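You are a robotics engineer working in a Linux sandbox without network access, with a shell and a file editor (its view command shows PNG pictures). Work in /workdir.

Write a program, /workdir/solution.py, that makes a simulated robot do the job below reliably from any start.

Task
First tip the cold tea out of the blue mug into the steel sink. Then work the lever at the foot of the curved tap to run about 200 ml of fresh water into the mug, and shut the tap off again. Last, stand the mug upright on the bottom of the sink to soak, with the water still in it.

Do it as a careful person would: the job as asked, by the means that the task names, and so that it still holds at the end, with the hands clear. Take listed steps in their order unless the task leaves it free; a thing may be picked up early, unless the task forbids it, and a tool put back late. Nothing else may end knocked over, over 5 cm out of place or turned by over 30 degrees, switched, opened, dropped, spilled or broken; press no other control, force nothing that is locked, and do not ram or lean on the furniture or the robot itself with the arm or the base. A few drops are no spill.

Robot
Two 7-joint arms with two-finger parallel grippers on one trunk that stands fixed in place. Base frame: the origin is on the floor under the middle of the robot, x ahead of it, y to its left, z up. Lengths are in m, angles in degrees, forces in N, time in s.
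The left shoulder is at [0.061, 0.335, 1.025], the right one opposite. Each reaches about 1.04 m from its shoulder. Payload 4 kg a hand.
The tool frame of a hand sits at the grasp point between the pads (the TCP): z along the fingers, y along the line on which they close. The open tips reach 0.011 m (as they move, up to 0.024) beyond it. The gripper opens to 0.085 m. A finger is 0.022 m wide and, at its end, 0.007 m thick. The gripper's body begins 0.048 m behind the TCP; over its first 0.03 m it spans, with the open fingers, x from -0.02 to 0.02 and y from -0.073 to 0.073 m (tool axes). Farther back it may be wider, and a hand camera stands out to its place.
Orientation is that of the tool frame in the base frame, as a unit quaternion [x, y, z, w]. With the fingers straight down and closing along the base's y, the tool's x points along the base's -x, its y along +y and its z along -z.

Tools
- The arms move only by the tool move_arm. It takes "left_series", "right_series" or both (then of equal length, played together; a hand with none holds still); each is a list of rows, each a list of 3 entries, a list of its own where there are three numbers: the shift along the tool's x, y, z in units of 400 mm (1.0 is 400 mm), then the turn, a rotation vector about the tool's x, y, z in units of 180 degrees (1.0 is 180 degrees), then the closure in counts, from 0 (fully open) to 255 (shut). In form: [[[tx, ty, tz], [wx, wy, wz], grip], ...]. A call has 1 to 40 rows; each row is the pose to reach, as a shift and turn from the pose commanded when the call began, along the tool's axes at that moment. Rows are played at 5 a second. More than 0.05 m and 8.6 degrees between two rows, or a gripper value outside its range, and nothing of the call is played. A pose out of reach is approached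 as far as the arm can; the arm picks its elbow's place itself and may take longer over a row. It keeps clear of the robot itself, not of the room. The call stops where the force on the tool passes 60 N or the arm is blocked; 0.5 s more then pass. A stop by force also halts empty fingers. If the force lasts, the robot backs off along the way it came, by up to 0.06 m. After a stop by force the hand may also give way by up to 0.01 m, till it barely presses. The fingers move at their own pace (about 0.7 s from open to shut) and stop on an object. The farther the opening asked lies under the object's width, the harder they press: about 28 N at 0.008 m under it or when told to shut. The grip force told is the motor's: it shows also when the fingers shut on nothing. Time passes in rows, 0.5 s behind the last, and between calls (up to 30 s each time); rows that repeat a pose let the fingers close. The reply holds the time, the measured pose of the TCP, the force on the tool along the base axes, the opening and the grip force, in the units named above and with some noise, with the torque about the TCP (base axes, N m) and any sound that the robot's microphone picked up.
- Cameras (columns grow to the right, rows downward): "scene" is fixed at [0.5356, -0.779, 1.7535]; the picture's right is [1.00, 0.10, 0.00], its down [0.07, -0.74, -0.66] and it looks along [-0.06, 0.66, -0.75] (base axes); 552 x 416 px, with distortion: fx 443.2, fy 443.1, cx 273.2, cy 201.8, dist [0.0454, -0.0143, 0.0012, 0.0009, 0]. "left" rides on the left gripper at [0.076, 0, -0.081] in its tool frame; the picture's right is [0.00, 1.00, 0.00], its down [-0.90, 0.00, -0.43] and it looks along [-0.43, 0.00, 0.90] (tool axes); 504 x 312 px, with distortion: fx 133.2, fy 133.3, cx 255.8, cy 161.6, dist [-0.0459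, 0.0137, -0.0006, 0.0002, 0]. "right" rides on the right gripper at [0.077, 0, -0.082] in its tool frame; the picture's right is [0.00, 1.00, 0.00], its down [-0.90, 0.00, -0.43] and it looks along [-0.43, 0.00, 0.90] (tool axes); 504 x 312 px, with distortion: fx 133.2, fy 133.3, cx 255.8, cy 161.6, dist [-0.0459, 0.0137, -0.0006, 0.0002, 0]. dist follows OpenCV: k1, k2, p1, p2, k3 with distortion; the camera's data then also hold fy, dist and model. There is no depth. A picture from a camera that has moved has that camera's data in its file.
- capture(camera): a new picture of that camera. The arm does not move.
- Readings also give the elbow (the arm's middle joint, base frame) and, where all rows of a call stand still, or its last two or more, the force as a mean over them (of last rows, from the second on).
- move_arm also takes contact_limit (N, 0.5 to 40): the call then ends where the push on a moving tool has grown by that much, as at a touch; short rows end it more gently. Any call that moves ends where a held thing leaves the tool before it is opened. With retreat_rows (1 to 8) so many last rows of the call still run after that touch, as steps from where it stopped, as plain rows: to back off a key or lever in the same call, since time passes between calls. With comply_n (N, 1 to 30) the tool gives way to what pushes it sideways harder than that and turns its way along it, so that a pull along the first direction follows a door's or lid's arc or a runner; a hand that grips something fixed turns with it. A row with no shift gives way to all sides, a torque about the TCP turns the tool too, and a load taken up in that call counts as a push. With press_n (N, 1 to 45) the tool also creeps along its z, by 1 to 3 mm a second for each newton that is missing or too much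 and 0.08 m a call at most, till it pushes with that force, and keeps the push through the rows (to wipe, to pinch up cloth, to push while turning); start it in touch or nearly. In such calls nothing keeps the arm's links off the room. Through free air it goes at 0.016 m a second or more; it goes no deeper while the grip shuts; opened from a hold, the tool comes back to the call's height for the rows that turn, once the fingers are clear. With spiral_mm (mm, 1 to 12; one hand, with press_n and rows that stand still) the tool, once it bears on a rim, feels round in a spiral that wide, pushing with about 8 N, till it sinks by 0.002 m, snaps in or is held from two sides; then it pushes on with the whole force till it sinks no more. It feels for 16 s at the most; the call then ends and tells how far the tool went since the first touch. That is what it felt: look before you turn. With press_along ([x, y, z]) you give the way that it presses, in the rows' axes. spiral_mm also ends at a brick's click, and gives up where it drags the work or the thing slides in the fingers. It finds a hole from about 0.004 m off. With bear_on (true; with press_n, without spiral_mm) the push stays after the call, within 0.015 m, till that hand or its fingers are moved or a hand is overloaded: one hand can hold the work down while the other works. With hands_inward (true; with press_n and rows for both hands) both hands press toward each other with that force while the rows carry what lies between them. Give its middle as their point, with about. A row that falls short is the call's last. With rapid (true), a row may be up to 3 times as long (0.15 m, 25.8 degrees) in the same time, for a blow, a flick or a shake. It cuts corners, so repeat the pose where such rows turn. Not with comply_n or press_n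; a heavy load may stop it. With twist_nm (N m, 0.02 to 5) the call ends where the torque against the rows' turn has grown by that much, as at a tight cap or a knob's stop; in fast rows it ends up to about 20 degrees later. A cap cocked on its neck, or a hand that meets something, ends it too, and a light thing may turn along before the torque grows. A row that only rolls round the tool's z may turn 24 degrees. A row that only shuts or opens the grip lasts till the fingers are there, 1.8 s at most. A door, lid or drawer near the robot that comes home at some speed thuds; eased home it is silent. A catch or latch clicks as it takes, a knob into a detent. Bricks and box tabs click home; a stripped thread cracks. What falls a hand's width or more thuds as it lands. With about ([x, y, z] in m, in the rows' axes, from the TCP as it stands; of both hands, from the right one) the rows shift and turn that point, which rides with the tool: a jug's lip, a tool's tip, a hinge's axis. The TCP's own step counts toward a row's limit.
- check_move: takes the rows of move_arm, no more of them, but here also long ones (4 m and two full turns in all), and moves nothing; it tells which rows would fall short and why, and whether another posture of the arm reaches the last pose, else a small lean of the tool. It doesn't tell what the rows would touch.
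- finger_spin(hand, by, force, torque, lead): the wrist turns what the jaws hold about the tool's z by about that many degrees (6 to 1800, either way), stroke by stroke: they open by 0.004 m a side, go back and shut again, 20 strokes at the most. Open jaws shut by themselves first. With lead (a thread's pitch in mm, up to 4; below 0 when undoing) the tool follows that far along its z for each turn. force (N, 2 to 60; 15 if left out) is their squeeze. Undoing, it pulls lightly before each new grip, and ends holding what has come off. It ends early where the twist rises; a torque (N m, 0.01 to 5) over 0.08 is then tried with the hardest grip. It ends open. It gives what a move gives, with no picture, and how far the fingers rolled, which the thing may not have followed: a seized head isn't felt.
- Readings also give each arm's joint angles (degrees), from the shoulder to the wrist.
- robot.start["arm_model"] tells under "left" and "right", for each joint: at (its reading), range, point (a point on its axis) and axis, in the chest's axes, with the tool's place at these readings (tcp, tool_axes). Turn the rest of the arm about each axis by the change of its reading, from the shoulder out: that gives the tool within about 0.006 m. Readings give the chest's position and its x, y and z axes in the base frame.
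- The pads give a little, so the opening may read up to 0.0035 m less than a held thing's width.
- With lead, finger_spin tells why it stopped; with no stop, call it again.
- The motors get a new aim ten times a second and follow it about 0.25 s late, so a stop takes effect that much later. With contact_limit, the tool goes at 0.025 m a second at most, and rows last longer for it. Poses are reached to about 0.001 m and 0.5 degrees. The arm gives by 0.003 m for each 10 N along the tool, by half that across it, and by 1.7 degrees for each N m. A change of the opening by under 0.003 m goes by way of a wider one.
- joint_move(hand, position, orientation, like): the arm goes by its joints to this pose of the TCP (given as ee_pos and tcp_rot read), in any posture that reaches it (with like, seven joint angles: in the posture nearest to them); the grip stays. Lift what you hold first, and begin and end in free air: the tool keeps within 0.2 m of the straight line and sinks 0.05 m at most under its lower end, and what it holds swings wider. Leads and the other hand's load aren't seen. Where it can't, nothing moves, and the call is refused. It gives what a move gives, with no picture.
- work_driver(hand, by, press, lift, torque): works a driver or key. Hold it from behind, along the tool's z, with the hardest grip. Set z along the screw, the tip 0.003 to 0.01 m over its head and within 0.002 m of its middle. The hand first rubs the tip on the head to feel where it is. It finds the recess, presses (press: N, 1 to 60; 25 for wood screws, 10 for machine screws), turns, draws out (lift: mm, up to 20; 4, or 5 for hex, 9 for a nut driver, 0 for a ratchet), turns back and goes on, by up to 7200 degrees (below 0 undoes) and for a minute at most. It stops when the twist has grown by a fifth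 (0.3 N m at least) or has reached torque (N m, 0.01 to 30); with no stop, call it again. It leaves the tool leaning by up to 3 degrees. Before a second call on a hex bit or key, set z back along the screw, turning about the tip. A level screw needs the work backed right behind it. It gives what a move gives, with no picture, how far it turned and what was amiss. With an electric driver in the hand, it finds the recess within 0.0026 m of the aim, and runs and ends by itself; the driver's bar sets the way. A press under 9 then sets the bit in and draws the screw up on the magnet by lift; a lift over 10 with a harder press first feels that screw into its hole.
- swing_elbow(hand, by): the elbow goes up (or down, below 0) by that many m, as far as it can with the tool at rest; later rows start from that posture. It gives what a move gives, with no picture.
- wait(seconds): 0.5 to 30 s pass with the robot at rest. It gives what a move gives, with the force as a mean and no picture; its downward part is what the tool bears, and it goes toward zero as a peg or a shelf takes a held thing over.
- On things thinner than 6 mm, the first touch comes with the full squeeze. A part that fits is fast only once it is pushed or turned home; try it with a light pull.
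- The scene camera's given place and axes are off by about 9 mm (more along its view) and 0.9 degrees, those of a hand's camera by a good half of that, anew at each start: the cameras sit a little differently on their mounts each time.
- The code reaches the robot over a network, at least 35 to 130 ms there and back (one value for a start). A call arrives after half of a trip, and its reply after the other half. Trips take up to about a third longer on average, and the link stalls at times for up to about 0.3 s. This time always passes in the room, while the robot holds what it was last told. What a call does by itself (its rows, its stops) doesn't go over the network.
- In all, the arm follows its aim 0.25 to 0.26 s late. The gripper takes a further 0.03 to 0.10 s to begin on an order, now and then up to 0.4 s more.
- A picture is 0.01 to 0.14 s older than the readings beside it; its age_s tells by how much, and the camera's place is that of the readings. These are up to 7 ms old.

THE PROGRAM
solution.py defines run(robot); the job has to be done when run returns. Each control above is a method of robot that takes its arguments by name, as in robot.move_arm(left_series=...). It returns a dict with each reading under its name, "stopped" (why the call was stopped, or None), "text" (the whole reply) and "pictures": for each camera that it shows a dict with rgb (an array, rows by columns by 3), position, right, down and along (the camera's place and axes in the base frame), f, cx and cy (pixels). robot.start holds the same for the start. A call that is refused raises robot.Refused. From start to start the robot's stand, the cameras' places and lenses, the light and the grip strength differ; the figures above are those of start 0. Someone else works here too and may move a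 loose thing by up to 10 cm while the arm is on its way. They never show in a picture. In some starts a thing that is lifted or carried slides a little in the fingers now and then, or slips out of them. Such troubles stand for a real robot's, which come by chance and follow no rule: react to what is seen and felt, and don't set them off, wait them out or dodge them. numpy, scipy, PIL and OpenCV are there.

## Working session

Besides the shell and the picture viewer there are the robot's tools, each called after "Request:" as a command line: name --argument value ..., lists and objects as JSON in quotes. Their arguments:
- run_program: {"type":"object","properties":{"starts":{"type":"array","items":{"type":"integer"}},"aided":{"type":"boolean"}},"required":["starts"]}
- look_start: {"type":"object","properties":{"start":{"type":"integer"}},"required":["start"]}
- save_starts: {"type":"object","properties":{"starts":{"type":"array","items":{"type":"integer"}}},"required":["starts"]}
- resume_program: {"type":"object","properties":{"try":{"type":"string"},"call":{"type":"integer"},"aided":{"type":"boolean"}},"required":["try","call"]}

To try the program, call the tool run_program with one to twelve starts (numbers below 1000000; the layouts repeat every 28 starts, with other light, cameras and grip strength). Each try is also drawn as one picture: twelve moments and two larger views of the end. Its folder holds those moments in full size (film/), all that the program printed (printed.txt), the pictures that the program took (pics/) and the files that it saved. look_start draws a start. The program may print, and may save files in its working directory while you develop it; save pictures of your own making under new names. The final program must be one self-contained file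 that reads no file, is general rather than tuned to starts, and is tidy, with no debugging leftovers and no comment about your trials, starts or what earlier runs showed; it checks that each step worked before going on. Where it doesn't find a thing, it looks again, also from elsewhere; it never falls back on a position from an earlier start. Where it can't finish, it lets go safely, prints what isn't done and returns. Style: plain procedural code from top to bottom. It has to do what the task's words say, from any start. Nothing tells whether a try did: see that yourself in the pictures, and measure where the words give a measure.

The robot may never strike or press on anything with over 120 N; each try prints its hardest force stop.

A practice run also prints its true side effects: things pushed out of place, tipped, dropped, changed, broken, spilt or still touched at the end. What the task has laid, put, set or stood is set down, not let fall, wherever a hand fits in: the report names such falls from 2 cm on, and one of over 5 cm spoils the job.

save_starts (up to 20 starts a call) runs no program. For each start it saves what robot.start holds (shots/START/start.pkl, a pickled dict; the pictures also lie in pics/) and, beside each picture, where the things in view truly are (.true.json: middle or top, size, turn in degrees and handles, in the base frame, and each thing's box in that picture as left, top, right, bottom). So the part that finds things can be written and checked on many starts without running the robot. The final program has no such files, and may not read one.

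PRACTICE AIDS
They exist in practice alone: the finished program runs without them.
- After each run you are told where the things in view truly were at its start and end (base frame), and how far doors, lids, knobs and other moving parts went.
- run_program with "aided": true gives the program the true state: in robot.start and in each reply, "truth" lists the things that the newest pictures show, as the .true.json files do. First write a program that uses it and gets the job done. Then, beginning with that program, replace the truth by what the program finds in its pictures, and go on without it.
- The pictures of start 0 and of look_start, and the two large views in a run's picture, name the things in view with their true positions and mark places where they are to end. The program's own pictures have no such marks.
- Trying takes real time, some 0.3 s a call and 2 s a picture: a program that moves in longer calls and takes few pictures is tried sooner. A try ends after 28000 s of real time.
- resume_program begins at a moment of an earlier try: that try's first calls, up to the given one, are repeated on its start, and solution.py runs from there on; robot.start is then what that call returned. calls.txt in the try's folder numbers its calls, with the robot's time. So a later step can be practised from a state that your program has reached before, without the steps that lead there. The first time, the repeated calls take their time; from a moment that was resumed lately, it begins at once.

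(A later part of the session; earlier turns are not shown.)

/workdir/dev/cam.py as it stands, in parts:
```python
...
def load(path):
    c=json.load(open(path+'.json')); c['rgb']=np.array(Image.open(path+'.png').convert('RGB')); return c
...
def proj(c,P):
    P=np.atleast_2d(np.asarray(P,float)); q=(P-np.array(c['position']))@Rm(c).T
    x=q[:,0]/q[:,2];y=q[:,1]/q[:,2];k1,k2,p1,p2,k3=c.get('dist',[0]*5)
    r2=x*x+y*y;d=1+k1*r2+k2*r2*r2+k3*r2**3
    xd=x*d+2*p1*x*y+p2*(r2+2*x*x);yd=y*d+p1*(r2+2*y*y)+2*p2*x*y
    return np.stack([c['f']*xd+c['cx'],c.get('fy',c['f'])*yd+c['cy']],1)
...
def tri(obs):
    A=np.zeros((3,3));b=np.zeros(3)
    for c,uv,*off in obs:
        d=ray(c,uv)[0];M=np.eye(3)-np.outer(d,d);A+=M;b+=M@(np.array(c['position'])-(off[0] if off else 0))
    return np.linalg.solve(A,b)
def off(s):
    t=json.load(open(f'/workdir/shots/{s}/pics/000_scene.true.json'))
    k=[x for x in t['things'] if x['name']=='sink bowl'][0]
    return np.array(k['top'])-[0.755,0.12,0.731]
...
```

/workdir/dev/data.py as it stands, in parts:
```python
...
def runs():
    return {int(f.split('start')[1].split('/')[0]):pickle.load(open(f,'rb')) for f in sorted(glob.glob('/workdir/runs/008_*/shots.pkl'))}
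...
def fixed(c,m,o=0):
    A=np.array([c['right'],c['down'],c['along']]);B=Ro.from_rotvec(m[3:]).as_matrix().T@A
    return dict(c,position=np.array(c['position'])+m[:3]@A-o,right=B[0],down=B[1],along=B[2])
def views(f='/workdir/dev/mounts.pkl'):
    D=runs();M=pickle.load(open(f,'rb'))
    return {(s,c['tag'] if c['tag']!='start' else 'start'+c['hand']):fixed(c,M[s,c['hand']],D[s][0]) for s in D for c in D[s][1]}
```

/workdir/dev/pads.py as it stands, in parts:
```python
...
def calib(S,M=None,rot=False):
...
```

```bash
cd /workdir && cat dev/cam.py dev/data.py dev/sheet.py dev/kin.py && cat solution.py | tail -80
```

```text
import json,pickle,numpy as np,cv2
from PIL import Image
def load(path):
    c=json.load(open(path+'.json')); c['rgb']=np.array(Image.open(path+'.png').convert('RGB')); return c
def Rm(c): return np.array([c['right'],c['down'],c['along']],float)
def proj(c,P):
    P=np.atleast_2d(np.asarray(P,float)); q=(P-np.array(c['position']))@Rm(c).T
    x=q[:,0]/q[:,2];y=q[:,1]/q[:,2];k1,k2,p1,p2,k3=c.get('dist',[0]*5)
    r2=x*x+y*y;d=1+k1*r2+k2*r2*r2+k3*r2**3
    xd=x*d+2*p1*x*y+p2*(r2+2*x*x);yd=y*d+p1*(r2+2*y*y)+2*p2*x*y
    return np.stack([c['f']*xd+c['cx'],c.get('fy',c['f'])*yd+c['cy']],1)
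def ray(c,uv):
    uv=np.atleast_2d(np.asarray(uv,float))
    K=np.array([[c['f'],0,c['cx']],[0,c.get('fy',c['f']),c['cy']],[0,0,1]])
    n=cv2.undistortPointsIter(uv[:,None,:],K,np.array(c['dist'],float),None,None,(3,50,1e-9))[:,0]
    d=np.c_[n,np.ones(len(n))]@Rm(c)
    return d/np.linalg.norm(d,axis=1)[:,None]
def tri(obs):
    A=np.zeros((3,3));b=np.zeros(3)
    for c,uv,*off in obs:
        d=ray(c,uv)[0];M=np.eye(3)-np.outer(d,d);A+=M;b+=M@(np.array(c['position'])-(off[0] if off else 0))
    return np.linalg.solve(A,b)
def off(s):
    t=json.load(open(f'/workdir/shots/{s}/pics/000_scene.true.json'))
    k=[x for x in t['things'] if x['name']=='sink bowl'][0]
    return np.array(k['top'])-[0.755,0.12,0.731]
def ortho(c,z,x0=.45,x1=1.1,y0=-.55,y1=.45,res=.001,o=(0,0,0)):
    xs=np.arange(x1,x0,-res);ys=np.arange(y1,y0,-res)
    X,Y=np.meshgrid(xs,ys,indexing='ij');P=np.stack([X.ravel(),Y.ravel(),np.full(X.size,z)],1)+o
    uv=proj(c,P).reshape(*X.shape,2).astype('float32')
    return cv2.remap(c['rgb'],uv[...,0],uv[...,1],cv2.INTER_CUBIC)
def grid(im,x1,y1,res,step=.05):
    im=im.copy()
    for x in np.arange(.3,1.3,step):
        r=int(round((x1-x)/res))
        if 0<=r<im.shape[0]: im[r,::4]=(0,255,0); cv2.putText(im,'%.2f'%x,(0,r-2),0,.35,(255,255,0))
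    for y in np.arange(-.7,.7,step):
        r=int(round((y1-y)/res))
        if 0<=r<im.shape[1]: im[::4,r]=(0,255,0); cv2.putText(im,'%.2f'%y,(r+1,10),0,.35,(255,255,0))
    return im
import pickle,glob,numpy as np
def runs():
    return {int(f.split('start')[1].split('/')[0]):pickle.load(open(f,'rb')) for f in sorted(glob.glob('/workdir/runs/008_*/shots.pkl'))}
from scipy.spatial.transform import Rotation as Ro
def fixed(c,m,o=0):
    A=np.array([c['right'],c['down'],c['along']]);B=Ro.from_rotvec(m[3:]).as_matrix().T@A
    return dict(c,position=np.array(c['position'])+m[:3]@A-o,right=B[0],down=B[1],along=B[2])
def views(f='/workdir/dev/mounts.pkl'):
    D=runs();M=pickle.load(open(f,'rb'))
    return {(s,c['tag'] if c['tag']!='start' else 'start'+c['hand']):fixed(c,M[s,c['hand']],D[s][0]) for s in D for c in D[s][1]}
import sys,glob
from PIL import Image,ImageDraw
def sheet(files,cols=3,scale=1.0,out='/tmp/v.png'):
    ims=[Image.open(f).convert('RGB') for f in files]
    w=int(max(i.width for i in ims)*scale);h=int(max(i.height for i in ims)*scale)
    W=Image.new('RGB',(w*cols,h*((len(ims)+cols-1)//cols)))
    for k,(i,f) in enumerate(zip(ims,files)):
        j=i.resize((int(i.width*scale),int(i.height*scale)),Image.BICUBIC);ImageDraw.Draw(j).text((3,3),f.split('/')[-1],fill='yellow')
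        W.paste(j,(k%cols*w,k//cols*h))
    W.save(out)
if __name__=='__main__': sheet(sys.argv[3:],int(sys.argv[1]),float(sys.argv[2]))
import numpy as np,pickle
from scipy.spatial.transform import Rotation as Ro
from scipy.optimize import least_squares
st=pickle.load(open('/workdir/shots/0/start.pkl','rb'))
def fk(hand,q):
    m=st['arm_model'][hand];R=np.eye(3);t=np.zeros(3);pts=[]
    for a,p,d in zip(m['axis'],m['point'],np.radians(np.array(q)-m['at'])):
        p=np.array(p);a=np.array(a)/np.linalg.norm(a);pts.append(R@p+t+[0,0,1.0248])
        Q=Ro.from_rotvec(a*d).as_matrix(); t=R@(p-Q@p)+t;R=R@Q
    return R@m['tcp']+t+[0,0,1.0248],R@np.array(m['tool_axes']).T,np.array(pts)
def ik(hand,p,R,q0):
    rg=np.array(st['arm_model'][hand]['range'])
    q0=np.clip(q0,rg[:,0]+.1,rg[:,1]-.1)
    def f(q):
        a,B,_=fk(hand,q);return np.r_[(a-p)*100,Ro.from_matrix(B@R.T).as_rotvec()*30,(q-q0)*.002]
    r=least_squares(f,q0,bounds=(rg[:,0],rg[:,1]));return r.x,np.abs(r.fun[:6]).max()
def aim(h,p,r=0):
    return Ro.from_euler('ZYZ',[h,90+p,180+r],degrees=True).as_matrix()
if __name__=='__main__':
    np.set_printoptions(precision=3,suppress=True)
    print(aim(0,30))
    for hand,p,a in [('left',[.5,.15,1.15],(0,45)),('left',[.67,-.25,.97],(-45,35)),('left',[.84,.1,1.0],(0,35)),('left',[.84,.1,1.0],(-30,35)),('left',[.82,.1,.8],(0,35)),('right',[.5,-.3,1.2],(0,45)),('right',[.79,-.07,1.03],(20,45)),('right',[.84,-.02,1.03],(20,45))]:
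        q,e=ik(hand,np.array(p),aim(*a),[0,20,0,90,0,20,0]);print(hand,p,a,q.round(),round(e,3),fk(hand,q)[2][[3,5]].ravel())
import time, pickle
import numpy as np
from scipy.spatial.transform import Rotation as Ro, Slerp

STATE = {}

def note(reply):
    STATE.update({k: v for k, v in reply.items() if k != "pictures"})
    return reply

def pose(hand):
    return np.array(STATE[hand + "_ee_pos"]), Ro.from_quat(STATE[hand + "_tcp_rot"])

def aim(heading, pitch, roll=0.0):
    return Ro.from_euler("ZYZ", [heading, 90 + pitch, 180 + roll], degrees=True)

def rows_for(hand, way, grip, step, turn):
    p0, r0 = pose(hand)
    p, r, rows = p0, r0, []
    for q, s in way:
        q = np.asarray(q, float)
        d = (r.inv() * s).as_rotvec()
        n = max(1, int(np.ceil(max(np.linalg.norm(q - p) / step, np.degrees(np.linalg.norm(d)) / turn))))
        for i in range(1, n + 1):
            rows.append((p + (q - p) * i / n, r * Ro.from_rotvec(d * i / n)))
        p, r = q, s
    return rows

def go(robot, hand, way, grip, step=0.04, turn=7.5, **kw):
    rows = rows_for(hand, way, grip, step, turn)
    for i in range(0, len(rows), 40):
        p0, r0 = pose(hand)
        ser = [[(r0.inv().apply(p - p0) / 0.4).tolist(), ((r0.inv() * r).as_rotvec() / np.pi).tolist(), int(grip)] for p, r in rows[i:i + 40]]
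        out = note(robot.move_arm(**{hand + "_series": ser}, **kw))
        if out["stopped"]:
            print("STOPPED", out["stopped"])
            break
    return out

def jump(robot, hand, p, r, like):
    return note(robot.joint_move(hand=hand, position=list(map(float, p)), orientation=r.as_quat().tolist(), like=like))

def show(tag, hand):
    print(tag, STATE["time_s"], hand, STATE[hand + "_ee_pos"], "F", STATE[hand + "_force"], "M", STATE[hand + "_moment"], "o", STATE[hand + "_opening"], STATE[hand + "_grip_force"], STATE[hand + "_joint angles"])

SHOTS = []
def snap(robot, cam, tag):
    p, r = pose(cam)
    go(robot, cam, [(p, r)], GRIP[cam])
    r = dict(STATE, **note(robot.capture(camera=cam)))
    SHOTS.append(dict(r["pictures"][cam], hand=cam, tag=tag, tcp=r[cam + "_ee_pos"], quat=r[cam + "_tcp_rot"], opening=r[cam + "_opening"]))
    SHOTS[-1].update(joints=r[cam + "_joint angles"], elbow=r[cam + "_elbow"], truth=r["truth"])

GRIP = {"left": 0, "right": 0}
def run(robot):
    note(robot.start)
    o = np.array([t for t in robot.start["truth"] if t["name"] == "sink bowl"][0]["top"]) - [.755, .12, .731]
    V = lambda *a: np.array(a) + o
    for cam in ("left", "right"):
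        r = robot.start
        SHOTS.append(dict(r["pictures"][cam], hand=cam, tag="start", tcp=r[cam + "_ee_pos"], quat=r[cam + "_tcp_rot"], opening=r[cam + "_opening"]))
    jump(robot, "right", [.45, -.42, 1.24], aim(25, 45), [0, -10, 0, 110, 0, 40, 0]); snap(robot, "right", "R1")
    jump(robot, "left", [.47, .08, 1.22], aim(0, 45), [20, -10, 0, 110, 20, 40, -40]); snap(robot, "left", "L1")
    jump(robot, "left", V(.60, .0, 1.17), aim(-62, 40), [15, 25, 5, 85, 120, -55, -95]); snap(robot, "left", "L2")
    go(robot, "left", [(V(.71, .06, 1.03), aim(-50, 25))], 0); snap(robot, "left", "L3")
    go(robot, "left", [(V(.72, .12, .99), aim(-20, 20))], 0); snap(robot, "left", "L4")
    go(robot, "left", [(V(.68, .06, 1.03), aim(-50, 25)), (V(.63, -.12, 1.08), aim(-65, 40))], 0); snap(robot, "left", "L5")
    G = aim(-65, 36); z = G.apply([0, 0, 1]); g = V(.67, -.249, .972)
    go(robot, "left", [(g - .085 * z, G)], 0); snap(robot, "left", "L6")
    go(robot, "left", [(V(.63, -.12, 1.08), aim(-65, 40)), (V(.68, .06, 1.03), aim(-50, 25)), (V(.74, .12, .96), aim(-20, 22))], 0); snap(robot, "left", "L7")
    go(robot, "right", [(V(.66, -.16, 1.17), aim(25, 45))], 0); snap(robot, "right", "R2")
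    go(robot, "right", [(V(.76, -.14, 1.09), aim(35, 45))], 0); snap(robot, "right", "R3")
    go(robot, "right", [(V(.72, -.10, 1.10), aim(15, 45)), (V(.745, -.061, 1.07), aim(-5, 45))], 0); snap(robot, "right", "R4")
    pickle.dump((o, SHOTS), open("shots.pkl", "wb"))
```

```bash
cd /workdir && python3 - <<'E'
import sys;sys.path.insert(0,'dev')
from data import *
from PIL import Image,ImageDraw
D=runs()
for s in (1,):
    S=D[s][1]
    W=Image.new('RGB',(504*3,312*4))
    for k,c in enumerate([c for c in S if c['tag']!='start']):
        I=Image.fromarray(c['rgb']);ImageDraw.Draw(I).text((3,3),c['tag'],fill='yellow');W.paste(I,(k%3*504,k//3*312))
    W.save('/tmp/v.png')
E
cat dev/shape2.py; cat shots/0/pics/000_scene.true.json | head -c 5000
```

```text
from shape import *
import pads
def chans(c):
    f=cv2.GaussianBlur(c['rgb'].astype('float32'),(0,0),.7)
    c['wood']=(f[...,0]-f[...,2])/80
    c['light']=f.mean(2)/80
ANG=np.radians(np.arange(0,91,15.))
def sink(p):
    cx,cy,a,b,n,z,xf,yl,xb,zw=p[:10]
    def f(t):
        r=1/(np.abs(np.cos(t))**n+np.abs(np.sin(t))**n)**(1/n)*(1+p[10]*np.sin(4*t)**2+p[11]*np.sin(2*t)**2*np.cos(2*t))
        return np.c_[cx+a*np.cos(t)*r,cy-b*np.sin(t)*r,z+0*t]
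    rim=pairs(f,np.radians(np.arange(0,360,3.)))
    ln=lambda a,b,k:pairs(lambda t:np.array(a)+t[:,None]*(np.array(b)-a),np.linspace(0.02,.98,k))
    return np.concatenate([rim,ln([xf,.34,zw],[xf,-.03,zw],20),ln([1.02,yl,zw],[.5,yl,zw],25),ln([xb,-.3,zw],[xb,.34,zw],30)])
def tube2(p,C):
    E,P=tube(p,C);return E[:,::-1],P
if __name__=='__main__':
    np.set_printoptions(suppress=True,linewidth=170)
    V=views()
    for c in V.values(): chans(c)
    L=[c for (s,t),c in V.items() if t[0]!='s' and t not in('R2','R3')]
    ps,obs=fit(L,lambda p,c:sink(p),np.array([.765,-.072,.244,.401,3.8,.884,.5,.345,1.03,.88,0,0]),'wood',(3,2,2),.05,1)
    # residual along the outline in mm
    E=sink(ps);res=[[] for _ in E]
    for c,t,n,ok in obs:
        uv=project(c,E[:,0],Z);T=(E[:,1]-E[:,0]);T/=np.linalg.norm(T,axis=1)[:,None];N=np.cross([0,0,1],T)
        sc=((project(c,E[:,0]+.001*N,Z)-uv)*n).sum(1)
        for i in np.where(ok&(np.abs(sc)>.15))[0]: res[i].append(((t-uv)*n).sum(1)[i]/sc[i])
    print([(i*3,round(float(np.median(r)),1),len(r)) for i,r in enumerate(res[:120]) if len(r)>3 and i%2==0])
    L=[c for (s,t),c in V.items() if t[0]!='s']
    pt,obs=fit(L,lambda p,c:tube2(p,c['position'])[0],np.array([.962,-.07,2.2,.108,1.11,np.pi,.02,.012]),'light',(6,4,3,2,2),.04,np.array([1,1,1,1,1,100,1000,1]))
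    print(tube(pt,np.zeros(3))[1][-1])
    draw([V[k] for k in [(1,'L1'),(1,'L2'),(1,'L3'),(1,'L4'),(23,'R2'),(23,'R4')]],lambda c:np.r_[sink(ps)[:,0],tube(pt,c['position'])[0][:,0]],sc=2,cols=2)
{"time_s": 0.0, "things": [{"name": "mug", "centre": [0.67, -0.268, 0.946], "size": [0.116, 0.078, 0.095], "yaw": -90.0, "tilt": 0, "foot_top_z": [0.899, 0.994], "handles": [[0.67, -0.322, 0.954]], "box": [340, 242, 385, 303]}, {"name": "sink bowl", "top": [0.755, 0.12, 0.731], "size": [0.23, 0.27], "yaw": -90.0}, {"name": "sponge", "centre": [0.585, -0.65, 0.896], "corners": [[0.621, -0.69, 0.883], [0.608, -0.602, 0.883], [0.549, -0.61, 0.897], [0.561, -0.699, 0.909]], "top_z": 0.912}, {"name": "plastic cup", "centre": [0.532, 0.424, 0.901], "size": [0.072, 0.069, 0.128], "yaw": -89.0, "tilt": 180, "foot_top_z": [0.837, 0.965], "box": [296, 86, 314, 116]}, {"name": "printed tea towel", "centre": [0.562, -0.138, 0.901], "corners": [[0.667, -0.03, 0.893], [0.523, -0.054, 0.891], [0.491, -0.24, 0.847], [0.593, -0.226, 0.917]], "top_z": 0.944, "box": [269, 202, 354, 287]}, {"name": "used plastic cup", "centre": [0.585, -0.835, 0.944], "size": [0.072, 0.069, 0.128], "yaw": -90.0, "tilt": 0, "foot_top_z": [0.88, 1.008]}]}
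```

View /tmp/v.png

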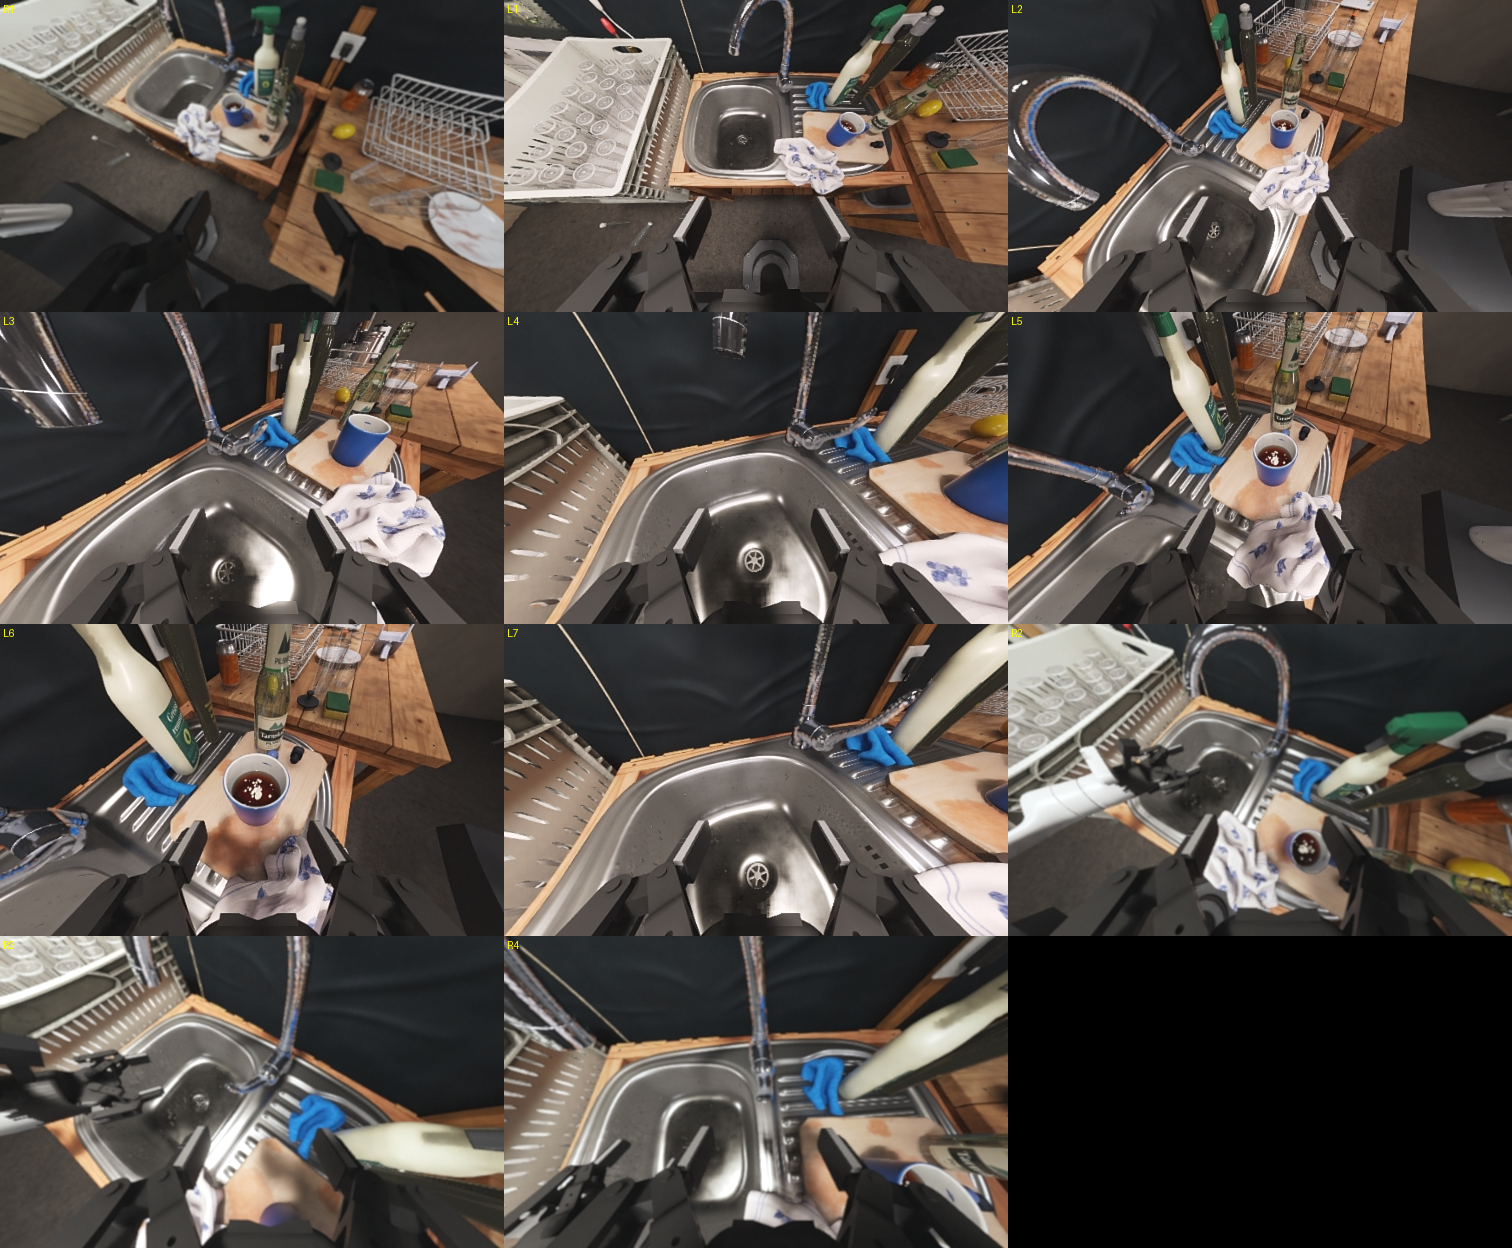

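View /workdir/start0/pics/000_scene.png

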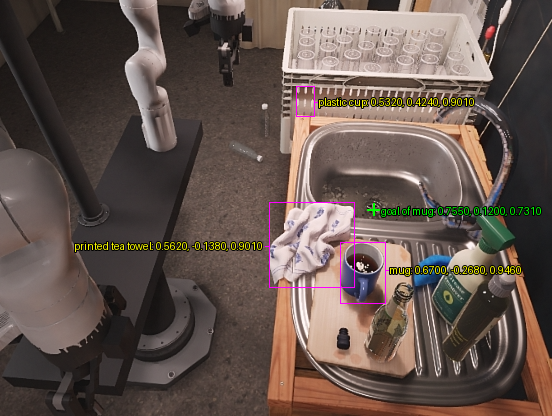

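```bash
cd /workdir && ls runs/005_start2/pics | grep png | tr '\n' ' '; python3 dev/sheet.py 3 1.0 $(ls runs/005_start2/pics/*left.png | tail -n +3 | head -15); cat dev/shape.py | head -60
```

```text
000_left.png 000_right.png 000_scene.png 003_left.png 005_left.png 008_left.png 010_left.png 014_left.png 018_scene.png 019_left.png 022_scene.png 023_left.png 026_scene.png 027_left.png 030_scene.png 031_left.png 034_left.png 037_left.png 038_scene.png 041_right.png 043_right.png 046_right.png 048_right.png 049_scene.png 053_left.png 059_left.png 064_left.png 069_left.png 080_left.png 083_left.png 084_scene.png import sys;sys.path.insert(0,'/workdir/dev')
from vis import *
from data import *
import cam
from PIL import Image,ImageDraw
Z=np.zeros(6)
def chans(c):
    f=cv2.GaussianBlur(c['rgb'].astype('float32'),(0,0),.8)
    c['wood']=np.clip((f[...,0]-f[...,2])/(f.sum(2)+60),0,1)*4
    c['light']=np.log(f.mean(2)+25)
def free(uv): return (uv[:,1]<np.maximum(178,178+.75*(np.abs(uv[:,0]-256)-90)))&(uv[:,0]>3)&(uv[:,0]<500)&(uv[:,1]>3)|((np.abs(uv[:,0]-256)<30)&(uv[:,1]<240)&(uv[:,1]>3))
def pairs(f,t): return np.stack([f(t),f(t+.003)],1)
def sink(p):
    cx,cy,a,b,n,z,xf,yl,xb,zw=p
    f=lambda t:np.c_[cx+a*np.sign(np.cos(t))*np.abs(np.cos(t))/(np.abs(np.cos(t))**n+np.abs(np.sin(t))**n)**(1/n),cy-b*np.sin(t)/(np.abs(np.cos(t))**n+np.abs(np.sin(t))**n)**(1/n),z+0*t]
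    rim=pairs(f,np.radians(np.arange(0,360,3.)))
    ln=lambda a,b,k:pairs(lambda t:np.array(a)+t[:,None]*(np.array(b)-a),np.linspace(0.02,.98,k))
    return np.concatenate([rim,ln([xf,.34,zw],[xf,-.03,zw],20),ln([1.02,yl,zw],[.5,yl,zw],25),ln([xb,-.3,zw],[xb,.34,zw],30)])
def tube(p,C):
    x,y,az,R,zc,end,ln,r=p
    d=np.array([np.cos(az),np.sin(az),0]);up=np.array([0,0,1.]);b=np.array([x,y,0])
    P=[];T=[]
    for z in np.linspace(.985,zc,12): P.append(b+z*up);T.append(up)
    for a in np.linspace(0,end,26)[1:]: P.append(b+zc*up+R*(1-np.cos(a))*d+R*np.sin(a)*up);T.append(np.sin(a)*d+np.cos(a)*up)
    e=P[-1]
    for s in np.linspace(0,ln,5)[1:]: P.append(e+s*T[-1]);T.append(T[-1])
    P=np.array(P);T=np.array(T);n=np.cross(T,P-C);n/=np.linalg.norm(n,axis=1)[:,None]
    return np.concatenate([np.stack([P+r*n,P+r*n+.001*T],1),np.stack([P-r*n,P-r*n-.001*T],1)]),P
def fit(V,model,p,ch,reaches,thr,prior):
    p0=p.copy()
    for reach in reaches:
        obs=[]
        for c in V:
            uv=project(c,model(p,c),Z);n=left_normals(uv);d,s=seek(c[ch],uv[:,0],n,reach);ok=(s>thr)&free(uv[:,0])
            obs.append((c,uv[:,0]+d[:,None]*n,n,ok))
        f=lambda p:np.concatenate([((project(c,model(p,c)[:,0],Z)-t)*n).sum(1)[ok] for c,t,n,ok in obs]+[(p-p0)*prior])
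        r=least_squares(f,p,loss='cauchy',f_scale=.7,x_scale='jac');p=r.x;print(p.round(4),len(r.fun),np.median(np.abs(r.fun)).round(2))
    return p,obs
def draw(cs,fn,sc=1.3,cols=3):
    W=Image.new('RGB',(int(504*sc)*cols,int(312*sc)*((len(cs)+cols-1)//cols)))
    for k,c in enumerate(cs):
        I=Image.fromarray((255*(c['rgb']/255)**.7).astype('uint8')).resize((int(504*sc),int(312*sc)),Image.BICUBIC);d=ImageDraw.Draw(I)
        for p in (project(c,fn(c),Z)+.5)*sc: d.ellipse((p[0]-1,p[1]-1,p[0]+.5,p[1]+.5),fill='lime')
        W.paste(I,(k%cols*I.width,k//cols*I.height))
    W.save('/tmp/v.png')
if __name__=='__main__':
    np.set_printoptions(suppress=True,linewidth=150)
    V=views()
    for c in V.values(): chans(c)
    L=[c for (s,t),c in V.items() if t[0]!='s']
    ps,obs=fit(L,lambda p,c:sink(p),np.array([.765,-.073,.245,.403,4,.886,.5,.345,1.03,.88]),'wood',(4,3,2,2),.04,1)
    pt,obs=fit(L,lambda p,c:tube(p,c['position'])[0],np.array([.962,-.07,2.16,.108,1.12,np.pi,.03,.012]),'light',(8,6,4,3,2),.08,np.array([1,1,1,1,1,10,1000,1]))
    print(tube(pt,np.zeros(3))[1][-1])
    draw([V[k] for k in [(1,'L1'),(1,'L2'),(1,'L3'),(1,'L4'),(23,'R1'),(23,'R2'),(23,'R3'),(23,'R4'),(0,'L4')]],lambda c:np.r_[sink(ps)[:,0],tube(pt,c['position'])[0][:,0]])
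```

View /tmp/v.png

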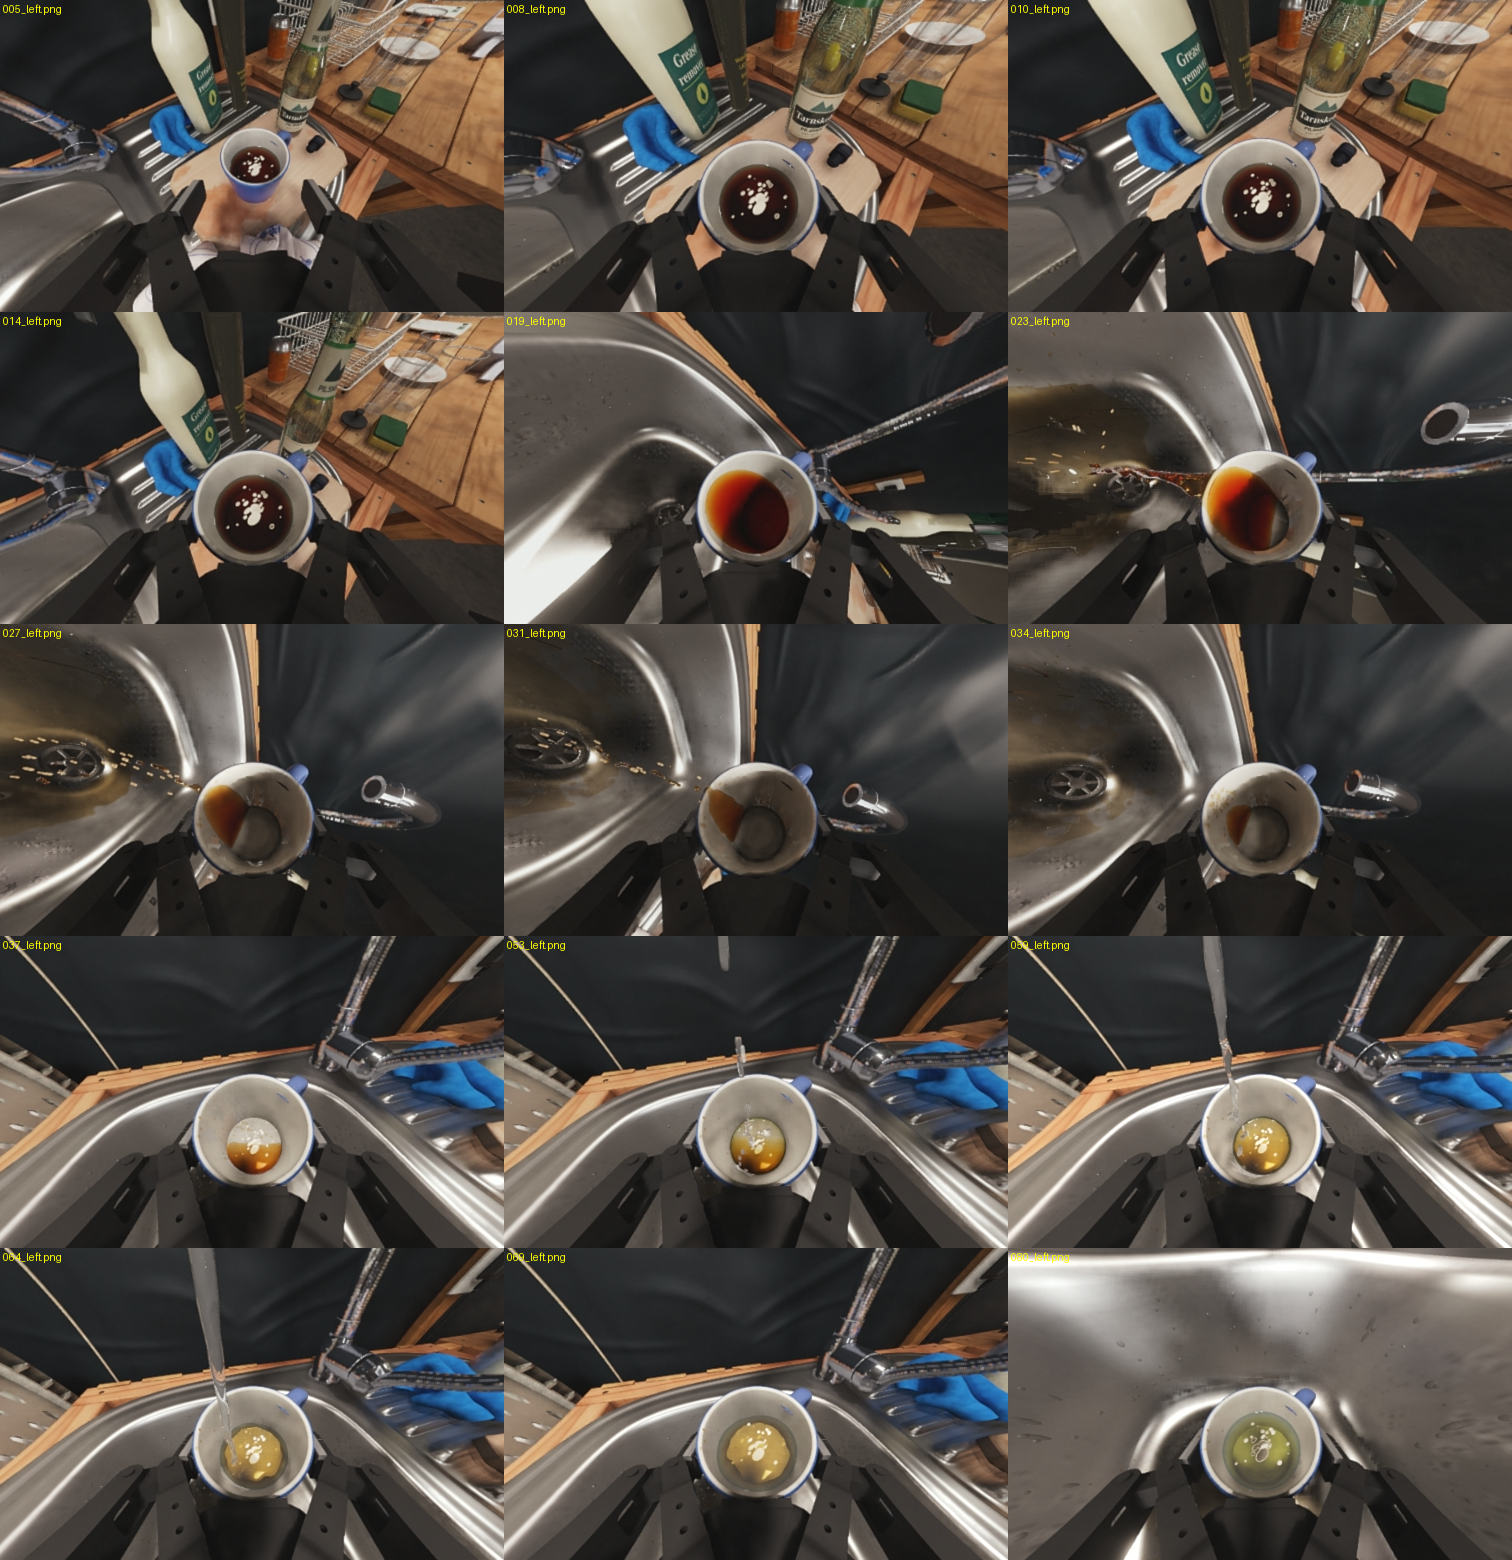

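```bash
cd /workdir && cat > dev/outlet.py <<'E'
import sys;sys.path.insert(0,'/workdir/dev')
from pads import *
import cam
np.set_printoptions(suppress=True,precision=4,linewidth=150)
D=runs();c0=[c for c in D[1][1] if c['tag']=='L1'][0]
R=Ro.from_quat(c0['quat']);A=np.array([c0['right'],c0['down'],c0['along']])
Mt=R.inv().apply(np.array(c0['position'])-c0['tcp']);At=R.inv().apply(A);print(Mt,At)
def withtcp(c):
    A=np.array([c['right'],c['down'],c['along']]);R=Ro.from_matrix(A.T@At);c['quat']=R.as_quat();c['tcp']=np.array(c['position'])-R.apply(Mt);return c
if __name__=='__main__':
    L=lambda n:withtcp(cam.load(f'/workdir/runs/005_start2/pics/{n:03d}_left'))
    m=calib([L(0),L(3),L(5)])[0];print(m)
    W=Image.new('RGB',(400*4,400))
    for k,(n,u,v) in enumerate([(23,437,112),(27,374,165),(31,350,171),(34,347,160)]):
        I=Image.fromarray(L(n)['rgb']).crop((u-25,v-25,u+25,v+25)).resize((400,400),Image.BICUBIC);d=ImageDraw.Draw(I);d.line((204,0,204,400),fill='red');d.line((0,204,400,204),fill='red');W.paste(I,(400*k,0))
    W.save('/tmp/v.png')
    o=cam.off(2);print(o)
    obs=[(fixed(L(n),m,o),(u,v)) for n,u,v in [(23,437,112),(27,374,165),(31,350,171),(34,347,160)]]
    P=cam.tri(obs);print(P,[cam.proj(c,P)[0]-uv for c,uv in obs])
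    for n in (59,64,80): print(L(n)['tcp']-o)
    c=fixed(L(59),m,o)
    print(cam.proj(c,[[P[0],P[1],z] for z in (1.06,1.03,1.0,.97,.94,.92,.9)]))
E
python3 dev/outlet.py
```

```text
[ 0.0767  0.0005 -0.0817] [[ 0.0009  1.      0.0029]
 [-0.9025  0.0022 -0.4307]
 [-0.4307 -0.0023  0.9025]]
[ 0.0019  0.0071  0.0027 -0.      0.0001  0.0001]
[0.   0.05 0.  ]
[0.8494 0.101  1.0856] [array([ 0.2281, -0.0478]), array([0.4183, 0.2392]), array([-0.6109,  0.6377]), array([ 0.0392, -0.9386])]
[0.8393 0.1004 0.9285]
[0.8393 0.1003 0.9283]
[0.8257 0.1103 0.8049]
[[ -118.6401 -5858.0323]
 [  239.4346   -13.8302]
 [  244.7875    96.5684]
 [  247.3124   147.8753]
 [  248.8093   177.2902]
 [  249.5021   190.6616]
 [  250.0419   200.9819]]
```

View /tmp/v.png

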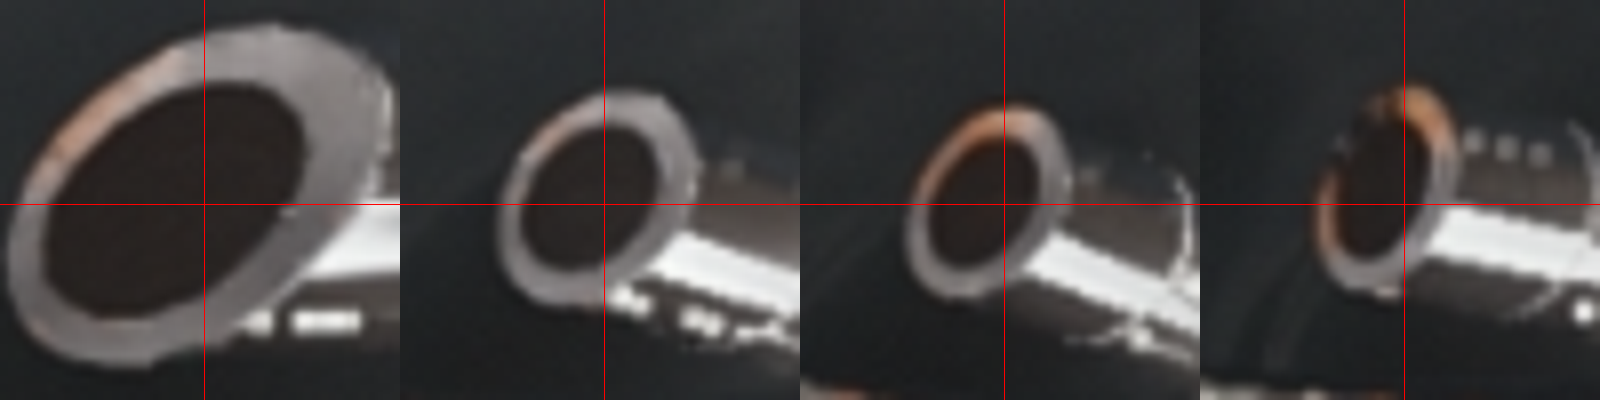

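```bash
cd /workdir && cat > /tmp/o2.py <<'E'
import sys;sys.path.insert(0,'/workdir/dev')
from outlet import *
L=lambda n:withtcp(cam.load(f'/workdir/runs/005_start2/pics/{n:03d}_left'))
m=calib([L(0),L(3),L(5)])[0];o=cam.off(2)
obs=[(fixed(L(n),m,o),(u,v)) for n,u,v in [(23,433.3,111.5),(27,372.3,164.3),(31,347,170.8),(34,344.4,158.3)]]
P=cam.tri(obs);print(P,[cam.proj(c,P)[0]-uv for c,uv in obs],[c['position'] for c,_ in obs])
V=views()
W=Image.new('RGB',(400*4,800))
for k,key in enumerate([(1,'L1'),(1,'L2'),(1,'L4'),(23,'L4'),(3,'L4'),(10,'L4'),(23,'R1'),(23,'L2')]):
    c=V[key];u,v=cam.proj(c,P)[0].round().astype(int);print(key,u,v,np.linalg.norm(c['position']-P))
    I=Image.fromarray((255*(c['rgb']/255)**.6).astype('uint8')).crop((u-50,v-50,u+50,v+50)).resize((400,400),Image.BICUBIC);d=ImageDraw.Draw(I);d.line((202,0,202,400),fill='red');d.line((0,202,400,202),fill='red');W.paste(I,(400*(k%4),400*(k//4)))
W.save('/tmp/v.png')
c=fixed(L(59),m,o);print(c['position'])
for uv in [(205,0),(212,60),(218,105),(226,150),(231,180)]:
    d=cam.ray(c,uv)[0];print(uv,[(c['position']+d*(x-c['position'][0])/d[0]) for x in (.835,.845)])
E
python3 /tmp/o2.py
```

```text
[ 0.0767  0.0005 -0.0817] [[ 0.0009  1.      0.0029]
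 [-0.9025  0.0022 -0.4307]
 [-0.4307 -0.0023  0.9025]]
[0.846  0.1039 1.0816] [array([-0.3019,  0.1157]), array([-0.0573,  0.0219]), array([ 0.3112, -0.1474]), array([-0.1144,  0.1363])] [array([0.7149, 0.1813, 1.0138]), array([0.7047, 0.194 , 1.0109]), array([0.7022, 0.1973, 1.02  ]), array([0.7063, 0.1999, 1.0372])]
(1, 'L1') 230 51 0.49311451319305505
(1, 'L2') 79 199 0.33098307026278717
(1, 'L4') 225 40 0.1669385656388862
(23, 'L4') 222 46 0.17691067396478807
(3, 'L4') 229 38 0.17127142775762302
(10, 'L4') 230 32 0.16773029761355107
(23, 'R1') 157 28 0.753214091136879
(23, 'L2') 81 195 0.34029548463281245
[0.7902 0.1122 1.0234]
(205, 0) [array([0.835 , 0.1113, 1.0264]), array([0.845 , 0.1111, 1.0271])]
(212, 60) [array([0.835 , 0.1122, 1.0161]), array([0.845 , 0.1122, 1.0145])]
(218, 105) [array([0.835 , 0.1129, 1.0039]), array([0.845 , 0.113 , 0.9995])]
(226, 150) [array([0.835 , 0.1133, 0.9839]), array([0.845 , 0.1135, 0.9751])]
(231, 180) [array([0.835 , 0.114 , 0.9614]), array([0.845 , 0.1144, 0.9475])]
```

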